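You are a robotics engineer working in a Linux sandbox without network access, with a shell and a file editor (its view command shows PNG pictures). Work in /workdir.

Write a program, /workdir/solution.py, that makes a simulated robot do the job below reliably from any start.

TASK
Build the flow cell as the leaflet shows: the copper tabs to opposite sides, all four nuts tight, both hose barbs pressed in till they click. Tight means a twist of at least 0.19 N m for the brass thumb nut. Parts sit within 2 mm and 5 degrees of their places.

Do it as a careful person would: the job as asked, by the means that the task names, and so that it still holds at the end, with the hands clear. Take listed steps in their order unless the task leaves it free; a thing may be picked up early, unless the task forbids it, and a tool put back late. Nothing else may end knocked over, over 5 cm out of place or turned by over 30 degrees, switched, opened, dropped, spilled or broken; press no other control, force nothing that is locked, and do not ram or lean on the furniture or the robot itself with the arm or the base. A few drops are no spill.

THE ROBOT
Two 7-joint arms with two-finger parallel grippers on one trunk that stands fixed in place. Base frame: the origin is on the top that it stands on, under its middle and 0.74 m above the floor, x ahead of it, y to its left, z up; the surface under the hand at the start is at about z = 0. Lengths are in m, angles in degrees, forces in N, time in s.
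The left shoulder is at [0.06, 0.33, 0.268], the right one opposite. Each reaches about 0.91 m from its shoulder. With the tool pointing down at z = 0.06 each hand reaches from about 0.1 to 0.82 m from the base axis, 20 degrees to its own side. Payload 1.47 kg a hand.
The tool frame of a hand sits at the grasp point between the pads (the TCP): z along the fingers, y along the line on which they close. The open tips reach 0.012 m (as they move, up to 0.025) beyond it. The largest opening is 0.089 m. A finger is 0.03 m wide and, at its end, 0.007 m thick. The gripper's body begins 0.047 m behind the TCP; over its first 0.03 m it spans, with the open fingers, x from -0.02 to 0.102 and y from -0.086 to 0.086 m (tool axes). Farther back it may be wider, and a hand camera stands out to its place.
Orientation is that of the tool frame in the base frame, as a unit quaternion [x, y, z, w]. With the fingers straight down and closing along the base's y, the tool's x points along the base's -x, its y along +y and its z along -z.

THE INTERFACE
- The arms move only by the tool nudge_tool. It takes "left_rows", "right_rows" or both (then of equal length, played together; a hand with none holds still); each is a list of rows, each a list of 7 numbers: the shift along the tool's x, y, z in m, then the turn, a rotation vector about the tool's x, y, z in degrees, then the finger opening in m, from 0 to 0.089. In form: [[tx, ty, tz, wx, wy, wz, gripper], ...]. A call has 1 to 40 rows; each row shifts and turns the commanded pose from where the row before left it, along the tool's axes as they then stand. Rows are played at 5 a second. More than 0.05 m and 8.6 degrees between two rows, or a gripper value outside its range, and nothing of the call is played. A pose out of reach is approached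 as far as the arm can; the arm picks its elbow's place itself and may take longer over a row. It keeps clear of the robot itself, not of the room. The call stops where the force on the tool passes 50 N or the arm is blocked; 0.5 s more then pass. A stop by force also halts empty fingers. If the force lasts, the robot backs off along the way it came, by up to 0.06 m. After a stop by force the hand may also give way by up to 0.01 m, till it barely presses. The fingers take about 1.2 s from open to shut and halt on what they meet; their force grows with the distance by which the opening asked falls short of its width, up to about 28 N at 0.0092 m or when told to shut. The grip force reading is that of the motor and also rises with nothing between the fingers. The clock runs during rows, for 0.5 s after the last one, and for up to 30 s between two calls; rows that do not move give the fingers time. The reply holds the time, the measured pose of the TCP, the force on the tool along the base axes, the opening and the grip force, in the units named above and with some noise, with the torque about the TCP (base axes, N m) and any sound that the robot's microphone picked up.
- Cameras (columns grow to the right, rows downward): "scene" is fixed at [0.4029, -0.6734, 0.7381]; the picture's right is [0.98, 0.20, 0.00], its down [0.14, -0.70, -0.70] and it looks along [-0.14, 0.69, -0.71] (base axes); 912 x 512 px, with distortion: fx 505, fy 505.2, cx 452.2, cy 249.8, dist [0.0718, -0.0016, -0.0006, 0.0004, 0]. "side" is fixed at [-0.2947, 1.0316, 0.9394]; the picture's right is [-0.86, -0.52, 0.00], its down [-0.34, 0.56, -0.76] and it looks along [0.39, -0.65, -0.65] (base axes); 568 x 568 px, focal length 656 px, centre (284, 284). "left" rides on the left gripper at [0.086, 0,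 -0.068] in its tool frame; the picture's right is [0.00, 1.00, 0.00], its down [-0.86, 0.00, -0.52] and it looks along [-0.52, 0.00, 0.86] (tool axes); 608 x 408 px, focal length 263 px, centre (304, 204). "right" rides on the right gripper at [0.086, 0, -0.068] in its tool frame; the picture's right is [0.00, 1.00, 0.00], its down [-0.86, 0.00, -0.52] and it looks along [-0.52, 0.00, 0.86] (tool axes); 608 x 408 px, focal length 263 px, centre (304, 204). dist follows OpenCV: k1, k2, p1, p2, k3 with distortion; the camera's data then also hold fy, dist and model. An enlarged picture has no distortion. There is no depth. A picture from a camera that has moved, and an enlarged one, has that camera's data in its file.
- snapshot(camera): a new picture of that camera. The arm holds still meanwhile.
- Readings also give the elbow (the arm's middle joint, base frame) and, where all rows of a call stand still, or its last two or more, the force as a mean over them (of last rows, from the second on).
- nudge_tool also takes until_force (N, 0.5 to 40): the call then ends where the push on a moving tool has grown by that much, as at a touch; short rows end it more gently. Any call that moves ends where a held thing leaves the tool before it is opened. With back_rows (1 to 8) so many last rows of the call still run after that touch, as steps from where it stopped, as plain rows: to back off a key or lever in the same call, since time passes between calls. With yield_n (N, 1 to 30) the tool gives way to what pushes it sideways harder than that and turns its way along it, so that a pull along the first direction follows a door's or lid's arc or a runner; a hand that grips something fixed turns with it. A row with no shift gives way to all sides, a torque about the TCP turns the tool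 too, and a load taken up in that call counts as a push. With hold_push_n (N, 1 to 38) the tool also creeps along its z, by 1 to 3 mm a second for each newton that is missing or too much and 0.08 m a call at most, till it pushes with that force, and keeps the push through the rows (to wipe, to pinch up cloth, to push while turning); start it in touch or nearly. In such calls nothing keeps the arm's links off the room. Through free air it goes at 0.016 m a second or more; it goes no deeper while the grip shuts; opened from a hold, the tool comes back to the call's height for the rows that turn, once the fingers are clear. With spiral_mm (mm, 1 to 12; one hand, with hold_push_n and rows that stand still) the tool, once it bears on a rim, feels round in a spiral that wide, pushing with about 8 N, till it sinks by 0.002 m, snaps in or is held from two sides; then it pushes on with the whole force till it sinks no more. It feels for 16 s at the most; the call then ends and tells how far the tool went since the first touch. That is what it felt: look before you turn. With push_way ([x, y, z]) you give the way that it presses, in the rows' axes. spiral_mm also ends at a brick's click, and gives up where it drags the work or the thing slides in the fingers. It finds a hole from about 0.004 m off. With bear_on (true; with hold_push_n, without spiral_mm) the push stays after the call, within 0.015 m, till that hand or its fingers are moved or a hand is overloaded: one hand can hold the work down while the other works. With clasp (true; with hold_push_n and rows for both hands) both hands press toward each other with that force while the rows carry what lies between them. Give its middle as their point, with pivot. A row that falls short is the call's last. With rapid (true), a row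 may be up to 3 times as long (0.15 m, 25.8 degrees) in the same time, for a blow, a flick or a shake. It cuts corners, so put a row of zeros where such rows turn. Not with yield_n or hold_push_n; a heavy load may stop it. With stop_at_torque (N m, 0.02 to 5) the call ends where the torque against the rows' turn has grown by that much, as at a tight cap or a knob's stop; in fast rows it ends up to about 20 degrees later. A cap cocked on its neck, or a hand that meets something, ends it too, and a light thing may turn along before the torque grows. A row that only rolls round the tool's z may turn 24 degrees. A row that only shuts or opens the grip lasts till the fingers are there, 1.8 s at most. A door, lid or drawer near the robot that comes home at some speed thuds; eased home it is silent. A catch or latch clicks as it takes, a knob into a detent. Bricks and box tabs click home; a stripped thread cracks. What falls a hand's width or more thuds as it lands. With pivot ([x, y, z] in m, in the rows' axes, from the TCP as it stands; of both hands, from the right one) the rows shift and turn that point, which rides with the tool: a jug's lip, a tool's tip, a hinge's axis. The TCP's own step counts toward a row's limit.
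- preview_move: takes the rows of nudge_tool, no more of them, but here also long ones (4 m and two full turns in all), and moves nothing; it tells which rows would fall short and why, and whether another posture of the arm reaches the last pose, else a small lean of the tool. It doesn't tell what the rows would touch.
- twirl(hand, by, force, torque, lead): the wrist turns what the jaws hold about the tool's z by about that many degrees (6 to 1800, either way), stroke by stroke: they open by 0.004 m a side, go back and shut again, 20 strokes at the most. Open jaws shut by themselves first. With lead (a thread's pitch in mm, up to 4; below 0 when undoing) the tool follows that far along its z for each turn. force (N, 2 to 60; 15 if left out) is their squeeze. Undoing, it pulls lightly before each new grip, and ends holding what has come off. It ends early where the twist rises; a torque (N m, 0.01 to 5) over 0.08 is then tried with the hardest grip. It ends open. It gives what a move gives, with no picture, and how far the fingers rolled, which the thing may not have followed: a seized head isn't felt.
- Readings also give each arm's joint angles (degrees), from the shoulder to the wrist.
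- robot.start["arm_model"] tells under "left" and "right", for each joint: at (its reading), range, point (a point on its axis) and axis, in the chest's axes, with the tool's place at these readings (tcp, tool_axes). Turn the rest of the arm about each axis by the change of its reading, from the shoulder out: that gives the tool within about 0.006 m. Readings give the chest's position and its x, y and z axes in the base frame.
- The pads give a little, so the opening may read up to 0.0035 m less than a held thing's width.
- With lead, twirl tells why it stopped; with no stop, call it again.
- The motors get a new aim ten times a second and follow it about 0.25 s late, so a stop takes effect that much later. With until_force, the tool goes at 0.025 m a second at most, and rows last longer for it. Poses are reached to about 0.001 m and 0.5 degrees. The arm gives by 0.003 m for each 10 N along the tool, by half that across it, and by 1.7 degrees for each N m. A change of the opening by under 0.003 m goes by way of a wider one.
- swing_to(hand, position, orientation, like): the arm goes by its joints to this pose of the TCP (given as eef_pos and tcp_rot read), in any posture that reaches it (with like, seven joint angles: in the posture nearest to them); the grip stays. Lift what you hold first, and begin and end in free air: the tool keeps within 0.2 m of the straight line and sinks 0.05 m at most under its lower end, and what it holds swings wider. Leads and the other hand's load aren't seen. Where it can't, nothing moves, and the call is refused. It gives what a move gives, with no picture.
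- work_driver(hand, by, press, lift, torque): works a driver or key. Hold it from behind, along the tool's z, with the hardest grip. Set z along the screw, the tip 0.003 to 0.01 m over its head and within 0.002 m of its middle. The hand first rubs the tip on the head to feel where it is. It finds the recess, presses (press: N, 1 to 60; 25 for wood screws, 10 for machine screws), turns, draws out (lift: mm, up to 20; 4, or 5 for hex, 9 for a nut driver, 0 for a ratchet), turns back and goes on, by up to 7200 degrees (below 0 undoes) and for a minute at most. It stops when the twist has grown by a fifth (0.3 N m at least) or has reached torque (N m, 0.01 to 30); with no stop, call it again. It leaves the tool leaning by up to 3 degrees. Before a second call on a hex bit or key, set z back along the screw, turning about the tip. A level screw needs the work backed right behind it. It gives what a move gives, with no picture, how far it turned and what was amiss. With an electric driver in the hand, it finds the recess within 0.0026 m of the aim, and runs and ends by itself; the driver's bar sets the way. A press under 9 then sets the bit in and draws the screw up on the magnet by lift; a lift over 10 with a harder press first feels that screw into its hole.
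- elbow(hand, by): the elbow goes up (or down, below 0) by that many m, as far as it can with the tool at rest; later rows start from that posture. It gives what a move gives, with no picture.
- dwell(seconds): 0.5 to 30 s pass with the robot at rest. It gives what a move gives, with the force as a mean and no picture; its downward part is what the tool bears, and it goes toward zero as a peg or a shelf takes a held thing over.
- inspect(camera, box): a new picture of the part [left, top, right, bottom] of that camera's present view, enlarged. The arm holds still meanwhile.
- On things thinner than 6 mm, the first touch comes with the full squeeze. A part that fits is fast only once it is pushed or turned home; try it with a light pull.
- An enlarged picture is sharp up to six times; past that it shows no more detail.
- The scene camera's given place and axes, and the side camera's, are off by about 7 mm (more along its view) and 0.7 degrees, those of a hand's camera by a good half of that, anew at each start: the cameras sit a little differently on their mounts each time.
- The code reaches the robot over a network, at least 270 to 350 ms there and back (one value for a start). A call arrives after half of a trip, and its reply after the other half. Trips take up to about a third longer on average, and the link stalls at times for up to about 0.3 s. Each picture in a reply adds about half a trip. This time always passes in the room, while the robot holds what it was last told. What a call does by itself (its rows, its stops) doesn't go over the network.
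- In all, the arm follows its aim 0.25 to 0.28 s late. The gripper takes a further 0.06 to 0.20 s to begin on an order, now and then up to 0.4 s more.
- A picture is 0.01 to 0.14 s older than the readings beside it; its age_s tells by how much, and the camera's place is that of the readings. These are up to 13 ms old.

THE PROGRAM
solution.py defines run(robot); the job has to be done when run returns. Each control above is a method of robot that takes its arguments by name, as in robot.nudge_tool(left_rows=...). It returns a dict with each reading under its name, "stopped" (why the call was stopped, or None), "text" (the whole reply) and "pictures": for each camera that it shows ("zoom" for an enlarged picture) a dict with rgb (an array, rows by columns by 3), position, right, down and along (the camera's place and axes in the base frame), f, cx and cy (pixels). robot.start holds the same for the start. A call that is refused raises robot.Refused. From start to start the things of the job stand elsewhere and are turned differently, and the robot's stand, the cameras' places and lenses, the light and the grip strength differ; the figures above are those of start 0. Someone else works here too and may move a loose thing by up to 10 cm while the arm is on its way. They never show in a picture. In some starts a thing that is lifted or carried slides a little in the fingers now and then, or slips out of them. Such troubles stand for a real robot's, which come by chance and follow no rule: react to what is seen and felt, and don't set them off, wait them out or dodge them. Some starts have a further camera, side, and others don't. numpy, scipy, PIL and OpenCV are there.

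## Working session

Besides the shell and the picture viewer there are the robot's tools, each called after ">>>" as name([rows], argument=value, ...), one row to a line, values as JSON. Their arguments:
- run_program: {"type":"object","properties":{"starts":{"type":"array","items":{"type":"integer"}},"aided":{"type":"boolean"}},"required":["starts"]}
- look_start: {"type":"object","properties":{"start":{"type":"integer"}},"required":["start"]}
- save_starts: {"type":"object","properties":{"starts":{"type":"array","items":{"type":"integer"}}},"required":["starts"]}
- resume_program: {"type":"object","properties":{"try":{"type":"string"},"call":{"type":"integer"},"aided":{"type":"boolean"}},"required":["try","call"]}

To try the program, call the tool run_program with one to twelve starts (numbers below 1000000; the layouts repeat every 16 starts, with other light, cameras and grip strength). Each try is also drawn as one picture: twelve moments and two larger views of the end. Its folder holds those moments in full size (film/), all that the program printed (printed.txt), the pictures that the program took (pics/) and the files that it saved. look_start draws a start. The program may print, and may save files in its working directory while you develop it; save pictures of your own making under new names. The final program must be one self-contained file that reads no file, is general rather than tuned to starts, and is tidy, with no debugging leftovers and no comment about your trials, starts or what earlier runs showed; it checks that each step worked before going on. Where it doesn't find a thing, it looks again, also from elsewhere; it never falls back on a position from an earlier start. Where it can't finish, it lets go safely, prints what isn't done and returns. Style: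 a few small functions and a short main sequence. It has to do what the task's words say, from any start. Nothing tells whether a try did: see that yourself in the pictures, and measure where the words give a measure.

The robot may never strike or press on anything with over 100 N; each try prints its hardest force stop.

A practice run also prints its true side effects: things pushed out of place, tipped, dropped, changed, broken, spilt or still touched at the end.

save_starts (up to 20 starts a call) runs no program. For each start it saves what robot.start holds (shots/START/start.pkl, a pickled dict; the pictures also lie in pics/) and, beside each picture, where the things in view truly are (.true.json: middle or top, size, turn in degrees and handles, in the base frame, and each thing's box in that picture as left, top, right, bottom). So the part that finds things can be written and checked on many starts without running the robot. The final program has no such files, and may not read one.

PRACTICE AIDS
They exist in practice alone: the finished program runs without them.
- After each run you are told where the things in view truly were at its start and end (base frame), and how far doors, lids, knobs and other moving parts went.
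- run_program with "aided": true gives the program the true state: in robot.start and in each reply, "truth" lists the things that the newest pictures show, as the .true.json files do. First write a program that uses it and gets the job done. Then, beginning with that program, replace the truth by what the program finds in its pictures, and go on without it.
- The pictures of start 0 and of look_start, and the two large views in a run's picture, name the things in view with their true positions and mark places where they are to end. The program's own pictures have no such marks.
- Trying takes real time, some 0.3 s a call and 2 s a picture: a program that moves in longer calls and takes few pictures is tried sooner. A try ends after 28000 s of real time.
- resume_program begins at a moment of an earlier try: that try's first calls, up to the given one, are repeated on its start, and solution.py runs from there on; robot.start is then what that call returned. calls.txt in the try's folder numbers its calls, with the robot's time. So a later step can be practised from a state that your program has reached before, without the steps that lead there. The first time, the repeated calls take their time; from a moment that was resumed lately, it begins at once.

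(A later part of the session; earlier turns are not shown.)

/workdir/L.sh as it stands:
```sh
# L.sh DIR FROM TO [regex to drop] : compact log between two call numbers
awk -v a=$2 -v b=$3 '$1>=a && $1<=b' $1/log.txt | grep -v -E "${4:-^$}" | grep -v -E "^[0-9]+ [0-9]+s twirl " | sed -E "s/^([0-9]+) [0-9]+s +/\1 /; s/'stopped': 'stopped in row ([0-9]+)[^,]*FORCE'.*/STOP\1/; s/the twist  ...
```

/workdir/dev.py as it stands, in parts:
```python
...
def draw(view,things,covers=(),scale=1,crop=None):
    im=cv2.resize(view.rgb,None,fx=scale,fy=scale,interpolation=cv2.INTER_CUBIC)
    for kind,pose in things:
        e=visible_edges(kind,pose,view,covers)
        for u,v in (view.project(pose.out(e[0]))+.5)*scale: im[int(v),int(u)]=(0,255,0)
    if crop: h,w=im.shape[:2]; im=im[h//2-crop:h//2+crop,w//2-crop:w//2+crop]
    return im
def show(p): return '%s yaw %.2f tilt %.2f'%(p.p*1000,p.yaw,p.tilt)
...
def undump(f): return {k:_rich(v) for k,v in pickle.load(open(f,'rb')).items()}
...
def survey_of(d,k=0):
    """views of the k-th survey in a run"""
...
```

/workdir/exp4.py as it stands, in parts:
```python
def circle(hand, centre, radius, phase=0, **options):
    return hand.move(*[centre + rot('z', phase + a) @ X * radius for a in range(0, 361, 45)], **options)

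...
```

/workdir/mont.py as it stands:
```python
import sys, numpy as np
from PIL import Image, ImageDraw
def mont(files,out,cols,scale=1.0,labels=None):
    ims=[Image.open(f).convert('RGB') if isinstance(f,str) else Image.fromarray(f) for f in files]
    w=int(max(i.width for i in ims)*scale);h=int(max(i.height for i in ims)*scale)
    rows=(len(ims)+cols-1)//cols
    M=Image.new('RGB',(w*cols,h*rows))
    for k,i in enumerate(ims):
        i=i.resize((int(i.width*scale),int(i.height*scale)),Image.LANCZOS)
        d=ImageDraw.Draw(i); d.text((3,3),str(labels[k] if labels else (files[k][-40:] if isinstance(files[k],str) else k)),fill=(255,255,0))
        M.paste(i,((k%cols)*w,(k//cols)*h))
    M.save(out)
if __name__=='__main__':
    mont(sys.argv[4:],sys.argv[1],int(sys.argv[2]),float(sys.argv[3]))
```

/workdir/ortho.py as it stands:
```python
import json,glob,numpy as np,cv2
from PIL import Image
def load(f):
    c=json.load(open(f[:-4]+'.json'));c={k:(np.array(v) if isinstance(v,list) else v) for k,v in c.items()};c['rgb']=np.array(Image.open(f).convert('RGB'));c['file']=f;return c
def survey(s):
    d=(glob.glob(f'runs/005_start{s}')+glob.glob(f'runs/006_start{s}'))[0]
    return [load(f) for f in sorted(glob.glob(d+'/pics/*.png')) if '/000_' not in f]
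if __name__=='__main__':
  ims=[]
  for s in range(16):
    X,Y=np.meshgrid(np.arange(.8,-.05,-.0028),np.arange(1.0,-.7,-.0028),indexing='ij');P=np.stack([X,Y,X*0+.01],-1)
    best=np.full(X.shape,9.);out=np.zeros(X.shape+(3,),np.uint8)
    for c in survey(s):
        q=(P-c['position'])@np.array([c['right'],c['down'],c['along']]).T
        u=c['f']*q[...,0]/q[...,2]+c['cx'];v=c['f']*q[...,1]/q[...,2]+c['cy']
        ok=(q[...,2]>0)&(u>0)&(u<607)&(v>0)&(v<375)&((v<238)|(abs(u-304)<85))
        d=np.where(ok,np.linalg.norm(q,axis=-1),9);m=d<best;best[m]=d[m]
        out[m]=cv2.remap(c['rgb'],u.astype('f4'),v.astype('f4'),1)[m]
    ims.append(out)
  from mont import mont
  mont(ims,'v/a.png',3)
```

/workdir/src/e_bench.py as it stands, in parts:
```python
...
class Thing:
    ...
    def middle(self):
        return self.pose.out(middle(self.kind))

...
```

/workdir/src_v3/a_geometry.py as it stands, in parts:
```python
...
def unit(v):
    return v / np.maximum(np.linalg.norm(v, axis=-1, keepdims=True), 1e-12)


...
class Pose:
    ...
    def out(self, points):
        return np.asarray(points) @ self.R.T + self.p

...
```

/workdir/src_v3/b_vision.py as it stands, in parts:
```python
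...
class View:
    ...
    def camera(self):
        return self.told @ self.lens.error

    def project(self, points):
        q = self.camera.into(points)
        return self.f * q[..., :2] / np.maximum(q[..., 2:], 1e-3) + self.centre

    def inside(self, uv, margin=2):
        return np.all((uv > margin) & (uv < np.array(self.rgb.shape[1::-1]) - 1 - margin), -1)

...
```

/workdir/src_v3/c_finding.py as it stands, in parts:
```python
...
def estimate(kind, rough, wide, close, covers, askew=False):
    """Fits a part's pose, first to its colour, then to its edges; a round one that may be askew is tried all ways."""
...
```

View /workdir/v/a.png

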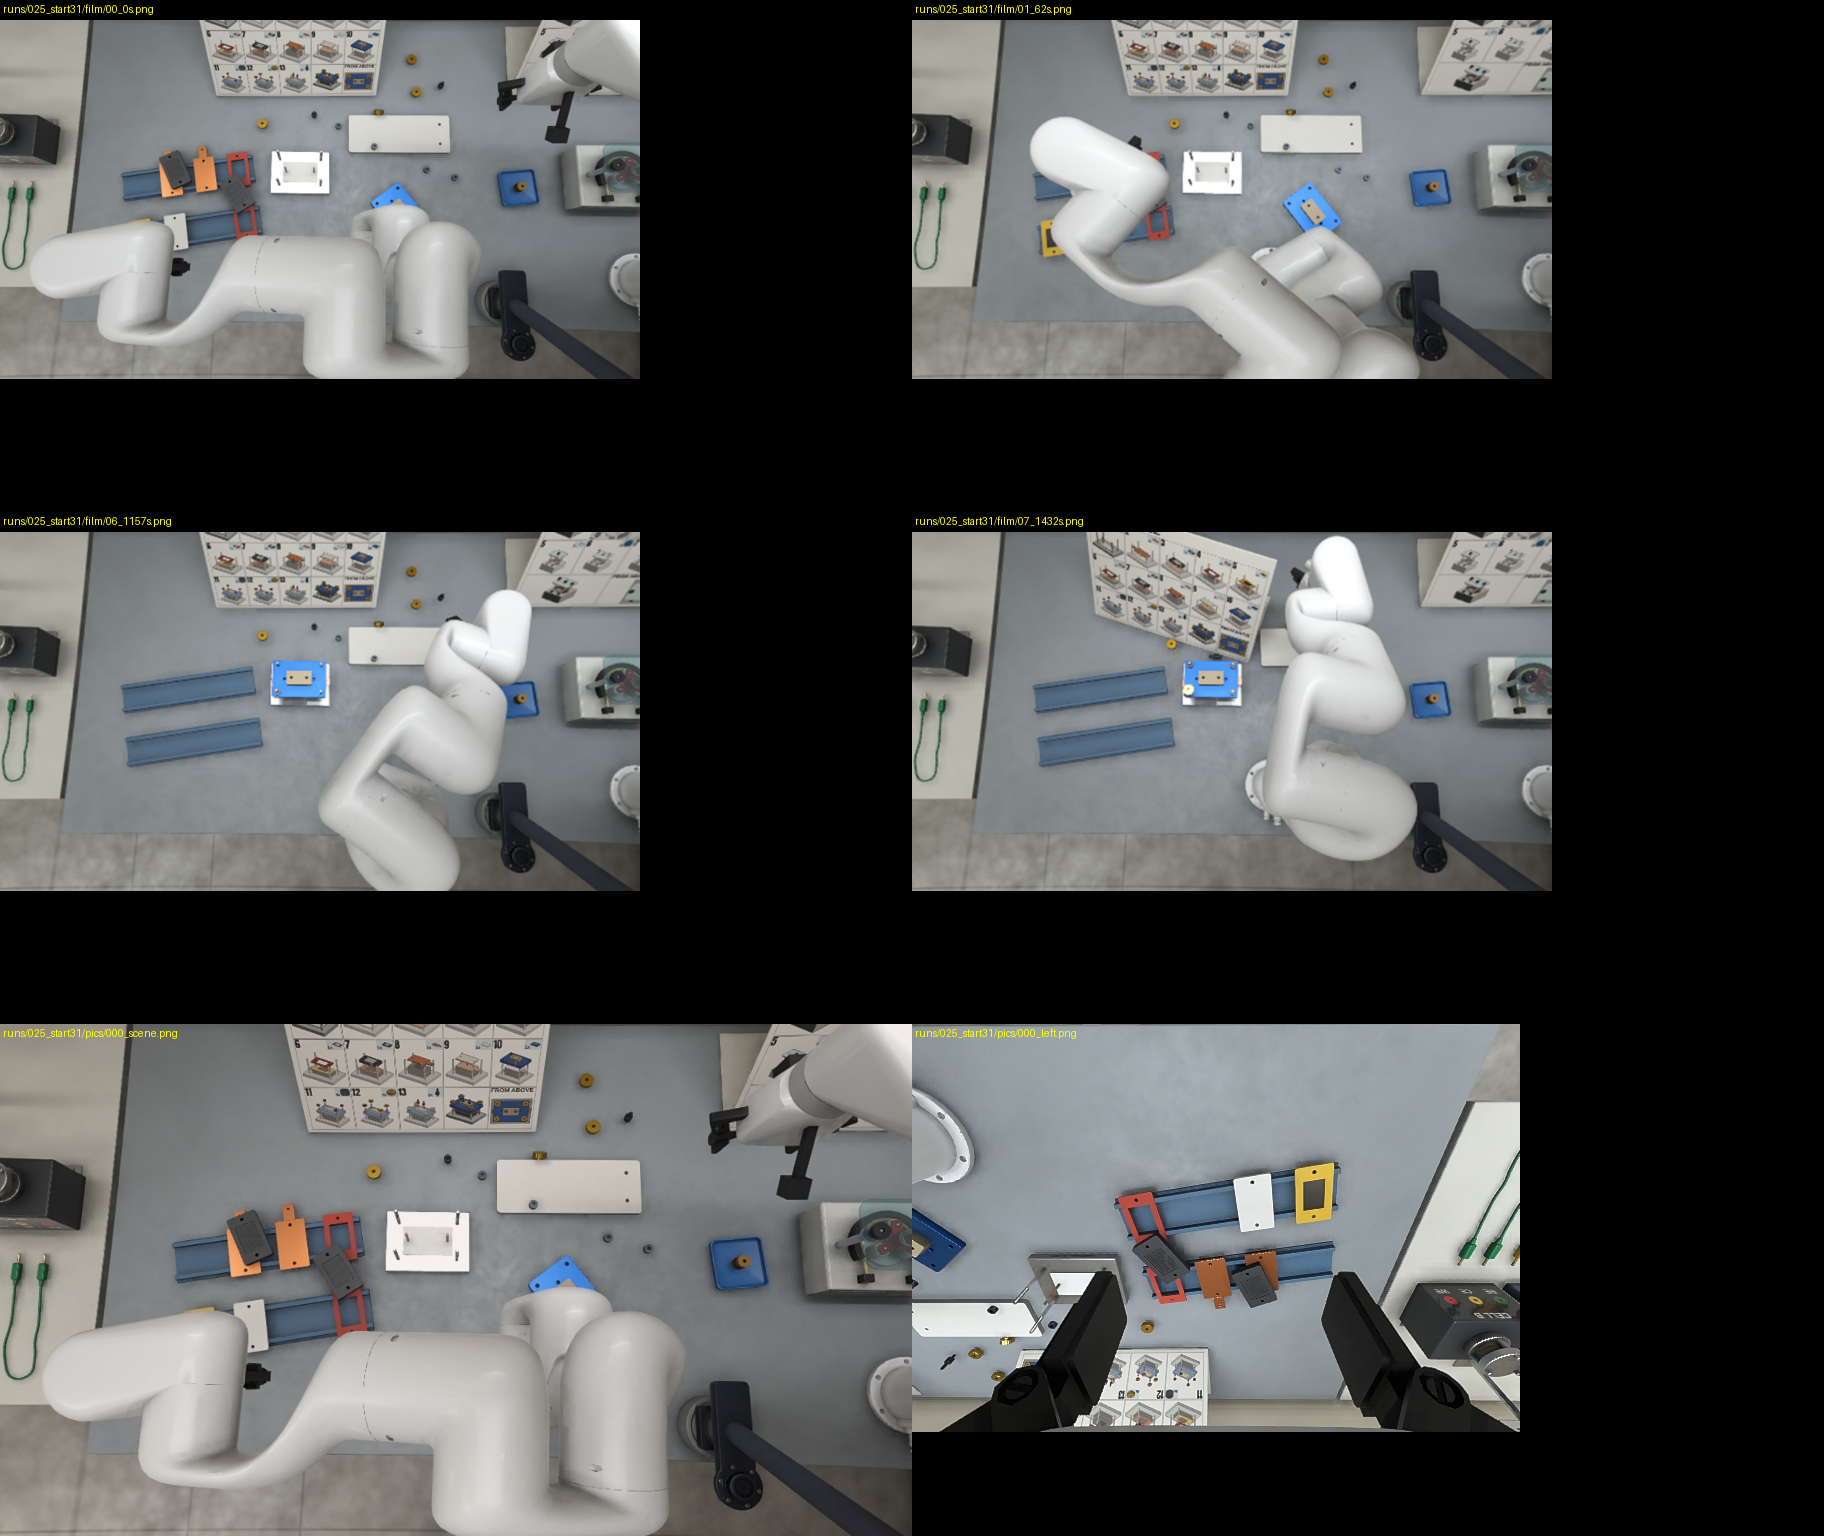

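```bash
cd /workdir && cat > t8.py <<'E'
from dev import *
vs=survey_of('runs/025_start31',0)
ims=[]
for v in vs[:8]:
    im=v.rgb.copy()
    for x,c in((.535,(0,255,0)),(.51,(255,0,0))):
        for u,w in v.project(np.array([[x,y,0] for y in np.arange(.28,.72,.01)])):
            if v.inside(np.array([u,w])): cv2.circle(im,(int(u),int(w)),1,c,-1)
    cv2.putText(im,str(v.n),(5,20),0,.6,(255,0,0),2);ims.append(im)
cv2.imwrite('v/a.png',np.vstack([np.hstack(ims[1:4]),np.hstack(ims[4:7])])[...,::-1])
E
python3 t8.py
```

```text
(no output)
```

View /workdir/v/a.png

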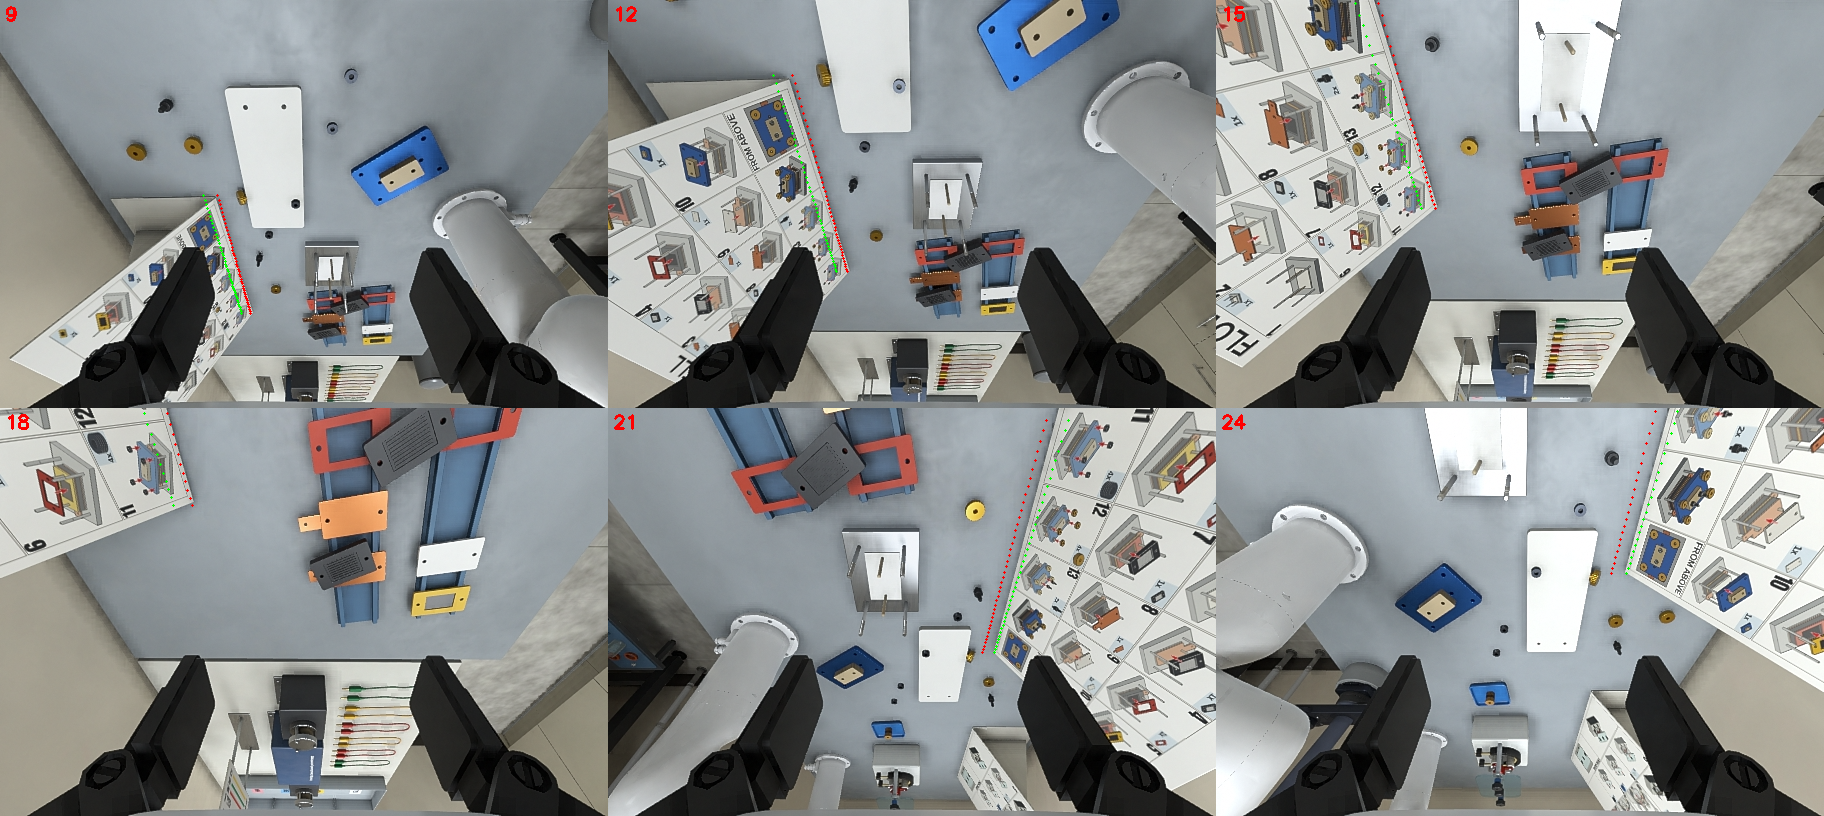

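```bash
cd /workdir && cat > t8.py <<'E'
from dev import *
vs=survey_of('runs/025_start31',0)
def ray(v,u,w): return v.camera.p,v.camera.R@np.r_[(np.array([u,w])-v.centre)/v.f,1]
def onz(v,u,w,z=0): p,d=ray(v,u,w);return p+d*(z-p[2])/d[2]
def ony(v,u,w,y): p,d=ray(v,u,w);return p+d*(y-p[1])/d[1]
b=onz(vs[1],214,197);print(b,ony(vs[1],10,358,b[1]),onz(vs[1],111,200))
b=onz(vs[3],219,208);print(b,ony(vs[3],28,365,b[1]))
E
python3 t8.py; grep -h "side effect\|Side effect" -r runs/025_start23/ 2>/dev/null | head; ls runs | tail -15
```

```text
[0.52 0.28 0.  ] [0.66 0.28 0.26] [0.7  0.29 0.  ]
[0.51 0.71 0.  ] [0.66 0.71 0.26]
023_start9
024_start0
024_start2
025_start17
025_start21
025_start22
025_start23
025_start24
025_start25
025_start26
025_start28
025_start29
025_start30
025_start31
025_start4
```

```bash
cd /workdir && W=230 sh L.sh runs/025_start26 95 310 'mark|early|hover|excess|sighted| nudge 2 ' | head -150
```

```text
95 measured [[(130.1 650.4 -0.5 y176.9 t0.0) 0.986 graphite]]
95 ==== collector (385.0 417.5 13.0 y0.0 t0.0)
97 l nudge 12 (464.6 446.1 164.4 y20.4 t11.0) F [-0.7 0.1 -0.6] w89.0/0 J [47 8 -65 122 8 66 -2] 
101 l nudge 14 (416.3 341.2 150.3 y-59.9 t11.1) F [ 0.4 -1. -0.4] w89.0/0 J [58 -18 -52 141 -27 61 -37] 
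103 measured [[(385.9 416.9 13.7 y0.2 t0.0) 0.932 collector]]
103 plan left 0.720 (12.0 0.0 20.3 y-0.0 t0.0) 0.052 True (397.9 417.0 34.0 y0.2 t0.0)
105 l nudge 11 (398.2 417.9 109.2 y0.2 t0.1) F [1.1 0.1 0. ] w61.8/0 J [41 -20 -56 150 -25 44 4] 
107 l nudge 3 (398.0 416.9 58.5 y0.2 t0.2) F [ 0.1 0.4 -0.1] w61.8/0 
108 l nudge 6 {uf4} (397.6 417.6 38.6 y0.2 t0.2) F [0.1 0.4 0.2] w61.8/0 J [54 1 -69 154 2 26 -16] 
109 l nudge 6 {uf4} (397.8 417.7 34.6 y0.2 t0.0) F [ 0.8 0.8 -0.2] w61.8/0 J [54 3 -67 154 7 25 -20] {STOP6
111 l nudge 4 (397.6 418.1 44.6 y0.3 t0.2) F [ 1.1 -0.2 -1.4] w52.1/22 
114 l nudge 16 (363.5 330.1 116.4 y35.2 t0.5) F [ 0.7 0.6 -0.6] w10.4/1 J [36 -28 -38 159 -24 46 54] {'stopped': 'stopped in row 8 (left hand): the held thing left the tool', 'stopped in row 8 (left hand)': 'the held thing left th
114 TROUBLE putting in the collector it slipped out of the fingers
118 l nudge 4 (364.2 330.2 130.0 y35.2 t0.4) F [-0.3 0.9 -0.1] w57.9/0 
119 ==== collector (352.7 322.7 35.0 y35.2 t0.0)
121 l nudge 12 (196.7 621.5 348.2 y64.9 t0.4) F [ 0.3 -0.9 -1.4] w57.9/0 J [10 -54 -44 122 -35 100 38] 
122 preview right hand(row 12: joint 7 at its end; short by 0.021 m and 8.0 degrees; another posture of the arm reaches the last pose)
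123 r nudge 6 (194.7 -620.3 249.4 y-65.0 t0.1) F [ 0.1 0.6 -0.9] w89.1/0 J [-162 72 127 136 -50 99 50] 
124 r swing 0 (249.9 -522.1 248.6 y21.5 t2.7) F [-0.3 1. 0.2] w89.1/0 J [-131 89 134 141 -53 118 -3] 
125 r swing 0 (329.9 -321.1 248.5 y107.6 t5.8) F [-1. -0.3 -0.4] w89.1/0 J [-78 94 137 142 -56 125 -37] 
126 r swing 0 (252.4 -140.8 248.6 y-166.3 t8.0) F [-0.4 0. 0.3] w89.1/0 J [-16 -73 42 151 42 88 169] 
127 r swing 0 (221.5 -30.6 248.3 y-79.9 t10.8) F [-0.1 1. 0.2] w89.1/0 J [60 -33 -2 146 7 59 135] 
129 r nudge 11 (367.0 241.3 186.5 y-80.0 t10.9) F [-0.1 -0.1 -0.4] w89.1/0 J [61 31 -2 84 10 57 135] 
133 r nudge 8 (413.8 286.9 151.8 y-40.1 t10.9) F [-0.3 0. 0.2] w89.1/0 J [54 58 6 42 6 78 96] 
135 measured [[(352.5 326.7 16.5 y32.8 t0.0) 0.963 collector]]
135 plan right 0.000 (0.0 0.0 20.3 y-0.0 t0.0) 0.052 True (352.5 326.7 36.8 y32.8 t0.0)
136 r elbow 0 {'by': 0.2} (413.8 286.7 151.3 y-40.1 t10.9) F [-0.5 -0.5 -0.5] w89.1/0 {'right hand out of reach, approached as far as the arm can': 'row 1'} 
137 preview right hand(row 3: the arm is stretched; short by 0.029 m and 26.0 degrees; another posture of the arm reaches the last pose)
138 r nudge 13 (228.9 -35.1 247.8 y-40.1 t10.9) F [-0.4 0.5 -0.2] w61.8/0 J [47 -27 6 140 15 67 86] 
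139 r swing 0 (213.4 -27.5 248.2 y-3.6 t5.5) F [-0.1 0.7 -1. ] w61.8/0 J [41 -25 16 136 12 71 55] 
140 r swing 0 (198.4 -19.8 248.2 y32.8 t0.2) F [ 0.2 -0.7 -0.3] w61.8/0 J [38 -29 24 138 12 69 22] 
142 r nudge 13 (352.4 326.1 110.8 y32.9 t0.0) F [-0.9 -0.5 -0.7] w61.8/0 J [64 70 8 26 -8 84 35] 
144 r nudge 3 (353.2 327.4 60.9 y32.9 t0.2) F [ 0.2 0.1 -0.1] w61.8/0 
145 r nudge 6 {uf4} (351.9 327.1 42.0 y32.9 t0.2) F [ 0.8 0.2 -0.6] w61.8/0 J [64 70 5 37 -5 73 35] 
146 r nudge 7 {uf4} (351.9 327.3 37.8 y32.9 t0.0) F [-0.2 -0.6 -0.1] w61.8/0 J [64 71 5 37 -5 72 35] 
148 r nudge 4 (351.6 327.6 48.0 y32.8 t0.1) F [-1.2 0.6 -1.4] w52.2/22 
150 r elbow 0 {'by': 0.2} (351.7 327.3 76.8 y32.8 t0.1) F [-0.9 -0.2 -2.1] w52.2/22 {'right hand out of reach, approached as far as the arm can': 'row 1'} 
151 preview right hand(row 1: the arm is stretched; short by 0.011 m and 0.0 degrees; another posture of the arm reaches the last pose)
152 r nudge 16 (342.3 307.1 137.5 y32.8 t0.0) F [-0.4 -0.3 -1.9] w52.2/21 J [66 84 -1 -4 1 100 33] {'right hand out of reach, approached as far as the arm can': 'row 3 (row 3: joint 4 at its end; short by 0.016 m and 0.0 degrees)'
153 preview right hand(row 2: the arm is stretched; short by 0.049 m and 15.0 degrees; no clear posture reaches the last pose from here)
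153 TROUBLE putting in the collector the right hand finds no way
155 r nudge 4 (343.4 307.1 147.0 y32.8 t0.0) F [-0.1 0.6 -1.6] w52.2/22 
156 set down 2.847 (160.2 70.0 22.3 y-0.0 t0.0)
157 r elbow 0 {'by': 0.2} (342.2 307.4 157.2 y32.8 t0.0) F [ 0. 0.6 -1.8] w52.2/22 {'right hand out of reach, approached as far as the arm can': 'row 1'} 
158 preview right hand(row 2: joint 4 at its end; short by 0.111 m and 13.0 degrees; another posture of the arm reaches the last pose)
159 r nudge 14 (340.5 302.5 157.7 y32.8 t0.1) F [-0.3 -1. -1.9] w52.2/21 J [70 75 118 -4 -119 102 33] {'right hand out of reach, approached as far as the arm can': 'row 2 (row 2: joint 4 at its end; short by 0.035 m and 0.0 degree
160 preview right hand(row 2: joint 4 at its end; short by 0.015 m and 5.0 degrees; another posture of the arm reaches the last pose)
161 r nudge 10 (340.4 301.5 157.0 y32.8 t0.5) F [-0.2 0.5 -0.8] w52.2/22 J [70 76 118 -3 -118 103 34] {'right hand out of reach, approached as far as the arm can': 'row 2 (row 2: joint 4 at its end; short by 0.029 m and 0.0 degree
162 preview right hand(row 2: joint 4 at its end; short by 0.015 m and 5.0 degrees; another posture of the arm reaches the last pose)
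162 set down 2.850 (160.0 70.2 22.3 y90.0 t0.0)
163 r elbow 0 {'by': 0.2} (340.4 301.4 157.4 y32.8 t0.5) F [-0.4 -0.6 -1.3] w52.2/22 {'right hand out of reach, approached as far as the arm can': 'row 1'} 
164 preview right hand(row 2: joint 4 at its end; short by 0.094 m and 27.0 degrees; another posture of the arm reaches the last pose)
165 r nudge 12 (340.0 300.5 158.0 y32.8 t0.5) F [ 0.6 0. -1.5] w52.2/22 J [67 73 167 -4 -167 103 33] {'right hand out of reach, approached as far as the arm can': 'row 2 (row 2: joint 4 at its end; short by 0.033 m and 0.0 degrees
166 preview right hand(row 2: joint 4 at its end; short by 0.087 m and 27.0 degrees; another posture of the arm reaches the last pose)
167 r nudge 10 (339.6 299.5 158.0 y32.8 t1.0) F [-0.6 -0.3 -1.8] w52.2/22 J [67 74 167 -3 -167 104 33] {'right hand out of reach, approached as far as the arm can': 'row 2 (row 2: joint 4 at its end; short by 0.029 m and 0.0 degre
168 preview right hand(row 2: joint 4 at its end; short by 0.087 m and 27.0 degrees; another posture of the arm reaches the last pose)
168 set down 3.018 (159.8 90.0 22.3 y180.0 t0.0)
169 r elbow 0 {'by': 0.2} (339.5 299.6 158.1 y32.8 t1.0) F [ 0.1 -0.4 -1.3] w52.2/22 {'right hand out of reach, approached as far as the arm can': 'row 1'} 
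170 preview right hand(row 2: joint 4 at its end; short by 0.057 m and 21.0 degrees; another posture of the arm reaches the last pose)
171 r nudge 12 (339.5 299.6 158.1 y32.8 t1.0) F [-0.4 -0.3 -1. ] w52.2/22 J [67 74 167 -3 -167 104 33] {'right hand out of reach, approached as far as the arm can': 'row 2 (row 2: joint 4 at its end; short by 0.033 m and 0.0 degre
172 preview right hand(row 2: joint 4 at its end; short by 0.071 m and 20.0 degrees; another posture of the arm reaches the last pose)
173 r nudge 10 (338.6 297.7 158.9 y32.8 t1.0) F [-0.3 -1.2 -1.8] w52.2/22 J [67 73 167 -4 -167 104 33] {'right hand out of reach, approached as far as the arm can': 'row 2 (row 2: joint 4 at its end; short by 0.03 m and 0.0 degree
174 preview right hand(row 2: joint 4 at its end; short by 0.071 m and 20.0 degrees; another posture of the arm reaches the last pose)
174 set down 2.847 (160.2 70.0 22.3 y-0.0 t0.0)
175 r elbow 0 {'by': 0.2} (338.7 297.6 158.7 y32.8 t1.0) F [ 0.4 0.4 -1.3] w52.2/21 {'right hand out of reach, approached as far as the arm can': 'row 1'} 
176 preview right hand(row 2: joint 4 at its end; short by 0.029 m and 6.0 degrees; another posture of the arm reaches the last pose)
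177 r nudge 12 (338.8 297.4 158.4 y32.8 t1.6) F [-0.2 0.6 -1.4] w52.2/22 J [67 74 167 -3 -167 105 34] {'right hand out of reach, approached as far as the arm can': 'row 2 (row 2: joint 4 at its end; short by 0.033 m and 0.0 degree
178 preview right hand(row 2: joint 4 at its end; short by 0.015 m and 5.0 degrees; another posture of the arm reaches the last pose)
179 r nudge 10 (337.9 296.6 159.5 y32.9 t1.6) F [ 0. 0. -1.4] w52.2/22 J [67 73 167 -4 -167 105 33] {'right hand out of reach, approached as far as the arm can': 'row 2 (row 2: joint 4 at its end; short by 0.029 m and 0.0 degrees)
180 preview right hand(row 2: joint 4 at its end; short by 0.015 m and 5.0 degrees; another posture of the arm reaches the last pose)
180 set down 2.850 (160.0 70.2 22.3 y90.0 t0.0)
181 r elbow 0 {'by': 0.2} (337.9 296.6 159.0 y32.9 t1.6) F [ 0.1 -0.8 -0.4] w52.2/22 {'right hand out of reach, approached as far as the arm can': 'row 1'} 
182 preview right hand(row 2: joint 4 at its end; short by 0.093 m and 27.0 degrees; another posture of the arm reaches the last pose)
183 r nudge 11 (337.4 295.4 159.8 y32.9 t1.6) F [-0.3 0.2 -0.3] w52.2/22 J [67 73 167 -4 -167 105 33] {'right hand out of reach, approached as far as the arm can': 'row 2 (row 2: joint 4 at its end; short by 0.038 m and 0.0 degree
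184 preview right hand(row 2: joint 4 at its end; short by 0.087 m and 27.0 degrees; another posture of the arm reaches the last pose)
185 r nudge 10 (337.2 294.9 160.1 y32.8 t2.0) F [ 0.9 0.5 -1.6] w52.2/22 J [67 73 167 -3 -167 106 33] {'right hand out of reach, approached as far as the arm can': 'row 2 (row 2: joint 4 at its end; short by 0.029 m and 0.0 degree
186 preview right hand(row 2: joint 4 at its end; short by 0.087 m and 27.0 degrees; another posture of the arm reaches the last pose)
186 set down 3.018 (159.8 90.0 22.3 y180.0 t0.0)
187 r elbow 0 {'by': 0.2} (337.2 294.9 160.0 y32.8 t2.0) F [ 0.4 -0.7 -1.1] w52.2/22 {'right hand out of reach, approached as far as the arm can': 'row 1'} 
188 preview right hand(row 2: joint 4 at its end; short by 0.059 m and 21.0 degrees; another posture of the arm reaches the last pose)
189 r nudge 11 (336.6 292.8 160.3 y32.8 t2.0) F [ 0.1 -0.9 -0.6] w52.2/21 J [67 72 166 -4 -167 105 33] {'right hand out of reach, approached as far as the arm can': 'row 2 (row 2: joint 4 at its end; short by 0.039 m and 0.0 degre
190 preview right hand(row 2: joint 4 at its end; short by 0.071 m and 20.0 degrees; another posture of the arm reaches the last pose)
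191 r nudge 7 (336.1 292.3 160.2 y32.7 t2.6) F [ 0.4 0.5 -1.2] w52.2/22 J [67 73 166 -3 -167 106 33] {'right hand out of reach, approached as far as the arm can': 'row 2 (row 2: joint 4 at its end; short by 0.039 m and 0.0 degrees
192 preview right hand(row 2: joint 4 at its end; short by 0.07 m and 20.0 degrees; another posture of the arm reaches the last pose)
194 r nudge 35 {uf4} (337.3 294.4 141.7 y32.9 t2.7) F [ 0.2 1. -1.6] w52.2/22 J [68 75 159 -4 -159 104 33] {'right hand out of reach, approached as far as the arm can': 'row 6 (row 6: joint 4 at its end; short by 0.005 m and 0.0 d
195 r nudge 40 {uf4} (337.1 293.2 139.4 y32.7 t3.3) F [-0.3 -0.4 -2. ] w52.2/21 J [68 75 152 -3 -152 105 34] {'right hand out of reach, approached as far as the arm can': 'row 5 (row 5: joint 4 at its end; short by 0.003 m and 0.0
196 r nudge 22 {uf4} (336.2 291.8 136.6 y32.7 t3.5) F [ 0.2 0.4 -1.1] w52.2/22 J [69 76 140 -4 -140 105 34] {'right hand out of reach, approached as far as the arm can': 'row 6 (row 6: joint 4 at its end; short by 0.003 m and 0.0 
198 r nudge 4 (336.3 292.6 151.3 y32.6 t3.4) F [-0.7 -0.2 0.4] w57.5/0 
199 ==== collector (335.5 290.4 35.0 y32.7 t0.0)
200 r elbow 0 {'by': 0.2} (336.7 293.6 191.8 y32.7 t3.5) F [-0.5 -0.5 0.6] w57.5/0 {'right hand out of reach, approached as far as the arm can': 'row 1'} 
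201 r nudge 12 (204.2 -3.9 258.6 y32.7 t3.5) F [ 0.2 0.5 -0.7] w88.6/0 J [-27 60 121 127 -46 96 77] 
202 r swing 0 (216.8 -26.4 249.6 y-3.7 t6.9) F [-0.5 -0.4 0.4] w88.6/0 J [-41 58 122 132 -39 88 104] 
203 r swing 0 (234.0 -37.6 248.9 y-39.8 t11.1) F [ 0.6 -0.4 0.8] w88.6/0 J [20 -30 27 139 26 72 75] 
205 r nudge 12 (399.5 236.2 185.2 y-39.9 t10.7) F [ 0.7 -0.1 0.2] w88.6/0 J [37 44 31 68 -11 72 103] 
209 r nudge 38 (292.3 221.0 162.9 y-120.0 t10.8) F [-0.6 -0.5 -0.2] w88.6/0 J [10 49 76 100 -58 64 -139] 
211 measured [[(333.8 290.9 16.5 y34.9 t0.0) 0.951 collector]]
211 plan right 0.000 (0.0 0.0 20.3 y-0.0 t0.0) 0.052 True (333.8 290.9 36.8 y34.9 t0.0)
213 r nudge 29 (333.7 290.7 110.9 y34.9 t0.2) F [-0.2 0.1 -0.3] w61.4/0 J [46 55 37 63 -31 71 45] 
215 r nudge 3 (333.4 290.4 61.1 y35.0 t0.2) F [ 0.1 -0.6 0.4] w61.4/0 
216 r nudge 6 {uf4} (333.3 290.5 41.6 y35.0 t0.2) F [ 0.1 0.8 -0.8] w61.4/0 J [46 60 34 65 -32 64 46] 
217 r nudge 6 {uf4} (333.4 290.5 37.2 y34.9 t0.2) F [0.1 0.6 0.3] w61.4/0 J [47 60 34 65 -32 64 46] 
219 r nudge 4 (332.8 290.3 46.7 y34.9 t0.2) F [ 1. -0.3 -1.6] w51.9/22 
220 r nudge 7 (333.3 290.4 134.3 y34.9 t0.2) F [ 0. -0.3 -1.5] w51.9/22 J [47 53 35 60 -29 74 44] 
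221 r elbow 0 {'by': 0.2} (333.1 291.6 134.2 y34.8 t0.5) F [ 0.3 0.1 -1.5] w51.9/22 {'right hand out of reach, approached as far as the arm can': 'row 1'} 
223 r nudge 10 (310.7 179.6 133.2 y90.2 t0.3) F [ 0. -0.1 -1.6] w51.9/22 J [46 25 20 101 -11 55 -19] 
224 cell collector (0.1 -0.5 111.4 y0.2 t0.9) 0.986 world (310.4 179.9 111.4 y90.5 t0.9) moved 0.590
225 r nudge 5 {uf6} (310.0 179.5 95.8 y89.8 t0.2) F [ 1.3 0.7 -1.3] w51.9/21 J [47 28 20 103 -12 50 -18] 
226 cell collector (0.1 -0.0 74.9 y-0.0 t0.7) 0.980 world (309.6 179.6 74.9 y90.1 t0.7) moved 0.916
228 r nudge 9 {uf8} (309.8 179.8 84.9 y89.8 t0.3) F [ 0. 0.1 -1.5] w51.9/22 J [47 30 19 104 -13 49 -18] 
228 entry (0.4 0.1 64.0 y-0.0 t0.1)
229 r nudge 15 {uf10} (310.5 179.0 44.0 y89.8 t0.2) F [ 0.3 0.1 -0.6] w51.9/21 J [48 34 18 104 -14 44 -16] 
230 r nudge 10 {uf5} (310.1 179.4 41.4 y89.8 t0.1) F [-1. -0.3 1. ] w51.9/22 J [48 34 18 104 -15 44 -16] {STOP6
230 seated (-0.4 -0.3 20.5 y-0.0 t0.1) False
232 r nudge 4 (309.6 178.7 55.8 y89.8 t0.1) F [-0.1 0. 0.4] w57.7/0 
233 r nudge 4 (309.1 179.1 150.9 y89.8 t0.2) F [ 0.2 0. -0.7] w57.7/0 
234 cell collector (0.2 -0.2 20.3 y-0.1 t1.6) 0.855 world (310.0 179.9 20.3 y90.0 t1.6) moved 1.372
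234 ==== graphite (430.2 223.2 -0.2 y81.8 t0.0)
236 r nudge 17 (352.6 194.7 155.4 y-160.0 t11.2) F [ 0.5 -0.1 -0.1] w88.2/0 J [32 28 36 100 -30 52 -118] 
240 r nudge 39 (442.2 141.9 155.9 y-80.2 t11.0) F [-0.5 -0.3 0.5] w88.2/0 J [55 25 -7 97 15 52 119] 
242 measured [[(429.9 223.3 0.0 y81.5 t0.0) 0.997 graphite]]
242 plan right 1.440 (24.0 0.0 26.3 y-0.0 t0.0) 0.052 True (433.5 247.0 26.3 y81.5 t0.0)
244 r nudge 24 (433.6 246.3 101.5 y81.4 t0.2) F [ 0. -0.3 -0.4] w61.4/0 J [48 54 16 59 -14 69 -18] 
246 r nudge 3 (433.0 246.5 50.3 y81.4 t0.2) F [ 0.5 -0.2 0. ] w61.4/0 
247 r nudge 6 {uf4} (433.2 247.2 31.4 y81.4 t0.2) F [-0.3 0.2 -0.5] w61.4/0 J [48 59 15 62 -14 61 -18] 
248 r nudge 7 {uf4} (433.1 247.1 26.7 y81.4 t0.2) F [0.4 0. 0.2] w61.4/0 J [48 59 15 62 -14 61 -18] 
250 r nudge 3 (432.8 247.1 36.4 y81.7 t0.2) F [-0.6 0.4 -1. ] w52.1/22 
252 r elbow 0 {'by': 0.2} (433.2 247.6 66.6 y81.7 t0.2) F [ 1.7 1.1 -1.9] w52.1/22 {'right hand out of reach, approached as far as the arm can': 'row 1'} 
254 r nudge 26 (309.9 155.5 138.8 y-89.8 t0.1) F [-0.5 0.1 -1.4] w52.1/22 J [71 20 -10 107 4 54 150] 
255 cell graphite (-0.8 0.2 112.2 y-179.7 t0.2) 0.918 world (310.0 179.3 112.2 y-89.7 t0.2) moved 0.658
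256 r nudge 5 {uf6} (309.9 155.4 101.5 y-90.2 t0.2) F [ 0.5 -0.1 -1.2] w52.1/22 J [71 23 -9 109 5 48 150] 
257 cell graphite (-0.8 0.0 75.3 y179.7 t0.2) 0.949 world (310.1 179.2 75.3 y-90.2 t0.2) moved 0.401
259 r nudge 9 {uf8} (309.9 156.1 90.1 y-89.8 t0.2) F [ 1. 1.2 -1.3] w52.1/23 J [71 24 -9 109 5 47 149] 
259 entry (-0.1 0.2 63.9 y-179.9 t0.0)
260 r nudge 14 {uf10} (309.7 156.0 53.2 y-89.7 t0.2) F [ 0.3 0.2 -0.4] w52.1/22 J [70 28 -8 110 6 42 149] 
261 r nudge 11 {uf5} (310.2 156.6 49.1 y-89.7 t0.2) F [ 0.1 -0.3 0.3] w52.1/21 J [70 29 -8 110 6 42 149] {STOP9
261 seated (0.5 -0.2 22.9 y-179.8 t0.0) False
263 r nudge 4 (310.1 156.1 63.0 y-90.2 t0.2) F [ 0.2 -0.6 0.1] w57.7/0 
264 r nudge 3 (310.4 156.7 149.4 y-90.2 t0.3) F [-0.6 0.2 0.2] w57.7/0 
265 cell graphite (-0.8 -0.1 22.7 y179.7 t0.4) 0.939 world (310.2 179.1 22.7 y-90.2 t0.4) moved 1.046
265 ==== gasket (170.0 280.0 13.0 y0.0 t0.0)
267 r nudge 29 (194.3 -620.0 348.4 y-65.0 t0.0) F [ 0.2 -0.1 -0.7] w57.7/0 J [36 -75 -42 119 -49 120 58] 
269 l nudge 16 (212.3 352.6 163.4 y59.8 t10.7) F [-0.1 0. -0.7] w88.7/0 J [8 -69 -25 171 -14 82 62] 
272 l elbow 0 {'by': 0.2} (212.4 353.0 163.3 y59.6 t10.8) F [ 0.6 -0.5 0.5] w88.7/0 {'left hand out of reach, approached as far as the arm can': 'row 1'} 
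274 l nudge 13 (250.8 252.3 164.3 y-20.0 t10.8) F [0. 0.3 0.5] w88.7/0 J [23 -43 -1 162 0 72 2] 
276 measured [[(171.3 279.7 13.6 y-1.6 t0.0) 0.875 gasket]]
276 plan left 4.592 (43.6 0.0 13.1 y180.0 t22.0) 0.052 False (214.9 278.5 26.7 y178.4 t22.0)
278 l nudge 24 (242.9 278.5 97.2 y178.6 t22.0) F [-0.3 0. 0.2] w62.0/0 J [68 -45 -60 161 -31 73 -140] 
280 l nudge 3 (223.7 278.6 48.8 y178.6 t22.0) F [-0.1 0.4 -0.1] w62.0/0 
281 l nudge 6 {uf4} (216.6 278.4 31.0 y178.7 t22.0) F [ 0.1 -0.1 -0.9] w62.0/0 J [72 -37 -72 169 -38 57 -140] 
282 l nudge 6 {uf4} (216.9 278.3 30.8 y178.6 t22.0) F [ 0.7 -0.6 -0.3] w62.0/0 J [72 -37 -72 169 -38 57 -140] {STOP2
```

```bash
cd /workdir && python3 - <<'E'
import glob,collections
import numpy as np
for d in sorted(glob.glob('runs/025_start*')):
    L=[l.split() for l in open(d+'/clock.txt')]
    t=np.array([[float(x) for x in l[2:]] for l in L]);names=[l[1] for l in L]
    dt=np.diff(t,axis=0);s=collections.defaultdict(lambda:np.zeros(4))
    for n,x in zip(names,dt): s[n]+=[1,*x]
    print(d,'start %.0f'%(t[0,1]%1e5),'tot',(t[-1]-t[0]).round(),{k[:5]:v.round().astype(int).tolist() for k,v in s.items()})
E
```

```text
runs/025_start17 start 94977 tot [1221. 1746.  114.] {'previ': [148, 0, 195, 5], 'nudge': [352, 1144, 1097, 8], 'snaps': [70, 0, 154, 46], 'inspe': [100, 0, 228, 54], 'elbow': [22, 72, 66, 1], 'swing': [4, 4, 6, 0]}
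runs/025_start21 start 94876 tot [1575. 2221.  216.] {'previ': [165, 0, 224, 1], 'nudge': [399, 1547, 1345, 16], 'snaps': [100, 0, 249, 81], 'inspe': [124, 0, 385, 118], 'elbow': [7, 28, 18, 0]}
runs/025_start22 start 94877 tot [1217. 1807.  116.] {'previ': [145, 0, 160, 0], 'nudge': [312, 1148, 1192, 6], 'snaps': [79, 0, 173, 45], 'inspe': [101, 0, 230, 64], 'elbow': [11, 52, 35, 1], 'swing': [7, 17, 15, 0]}
runs/025_start23 start 94924 tot [2629. 5970.  116.] {'previ': [159, 0, 179, 0], 'nudge': [531, 1699, 2109, 8], 'snaps': [72, 0, 153, 39], 'inspe': [149, 0, 332, 66], 'elbow': [11, 24, 25, 1], 'swing': [13, 37, 45, 0], 'twirl': [25, 868, 3127, 2]}
runs/025_start24 start 94975 tot [321. 405.  16.] {'previ': [65, 0, 47, 0], 'nudge': [67, 312, 226, 0], 'snaps': [42, 0, 96, 13], 'inspe': [14, 0, 29, 2], 'elbow': [4, 9, 7, 0]}
runs/025_start25 start 94917 tot [2690. 6218.  131.] {'previ': [171, 0, 194, 1], 'nudge': [556, 1805, 2246, 10], 'snaps': [82, 0, 182, 41], 'inspe': [159, 0, 358, 77], 'elbow': [20, 45, 41, 1], 'swing': [4, 7, 16, 0], 'twirl': [20, 834, 3181, 2]}
runs/025_start26 start 94919 tot [2726. 5942.  100.] {'previ': [184, 0, 197, 2], 'nudge': [582, 1829, 2165, 11], 'snaps': [74, 0, 136, 16], 'inspe': [165, 0, 362, 68], 'swing': [13, 32, 37, 0], 'elbow': [21, 46, 47, 1], 'twirl': [21, 820, 2998, 2]}
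runs/025_start28 start 94910 tot [548. 737.  72.] {'previ': [73, 0, 88, 0], 'nudge': [130, 539, 367, 9], 'snaps': [44, 0, 90, 14], 'inspe': [54, 0, 186, 49], 'elbow': [3, 9, 5, 0]}
runs/025_start29 start 94974 tot [2857. 6432.  125.] {'previ': [182, 0, 178, 0], 'nudge': [640, 2008, 2867, 12], 'snaps': [88, 0, 189, 43], 'inspe': [181, 0, 340, 68], 'elbow': [7, 19, 18, 0], 'twirl': [20, 830, 2841, 2]}
runs/025_start30 start 94878 tot [ 806. 1068.   77.] {'previ': [96, 0, 67, 1], 'nudge': [222, 735, 612, 7], 'snaps': [56, 0, 111, 18], 'inspe': [76, 0, 220, 52], 'elbow': [11, 58, 44, 0], 'swing': [5, 13, 14, 0]}
runs/025_start31 start 94975 tot [3524. 6761.  310.] {'previ': [357, 0, 428, 1], 'nudge': [763, 2809, 3296, 14], 'snaps': [255, 0, 485, 146], 'inspe': [196, 0, 445, 148], 'elbow': [7, 37, 29, 0], 'swing': [4, 10, 8, 0], 'twirl': [16, 667, 2070, 1]}
runs/025_start4 start 94869 tot [2495. 5902.  139.] {'previ': [163, 0, 185, 1], 'nudge': [538, 1726, 2296, 9], 'snaps': [81, 0, 182, 42], 'elbow': [10, 22, 21, 0], 'inspe': [157, 0, 339, 86], 'twirl': [20, 747, 2879, 2]}
```

```bash
cd /workdir
cat > t8.py <<'E'
from dev import *
ims=[]
fs=[f for s in(23,29,4) for f in sorted(glob.glob(f'runs/025_start{s}/d*_barb.pkl'))[:2]]
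for f in fs:
    d=undump(f)
    pose,share=estimate('barb',d['rough'],d['wide'],d['close'],[(p,np.array(c)) for p,c in d['covers']])
    v=d['close'][-1]
    # resample the plane through the axis facing the camera
    n=unit((v.camera.p-pose.p)*[1,1,0]);side=np.cross(Z,n)
    uv=v.project(pose.out(middle('barb')))
    im=draw(v,[('barb',pose)],scale=3);u,w=(uv*3).astype(int)
    a=cv2.resize(v.rgb,None,fx=3,fy=3,interpolation=cv2.INTER_CUBIC)
    a=np.uint8(255*(a/255.)**.5)
    cut=lambda x:cv2.getRectSubPix(x,(300,460),(float(u),float(w)))[::-1,::-1]
    ims.append(np.vstack([cut(a),cut(im)]));print(f,show(pose),share,v.f)
cv2.imwrite('v/a.png',np.hstack(ims)[...,::-1])
E
python3 t8.py
```

```text
runs/025_start23/d0902_barb.pkl [ 205.   -263.62    0.43] yaw -18.95 tilt 0.00 0.7849462365591398 1316.9
runs/025_start23/d0931_barb.pkl [ 575.5  -340.72   -0.04] yaw -166.48 tilt 0.00 0.7526881720430108 1316.9
runs/025_start29/d0889_barb.pkl [ 325.76 -426.1     0.13] yaw 167.14 tilt 0.00 0.7606382978723404 1316.9
runs/025_start29/d0919_barb.pkl [ 528.54 -285.18    0.37] yaw -4.31 tilt 0.00 0.7842105263157895 1316.9
runs/025_start4/d0904_barb.pkl [ 268.8  -325.19   -0.54] yaw -177.35 tilt 0.00 0.7105263157894737 1316.9
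runs/025_start4/d0939_barb.pkl [ 509.65 -171.1    -0.03] yaw 134.65 tilt 0.00 0.783068783068783 1316.9
```

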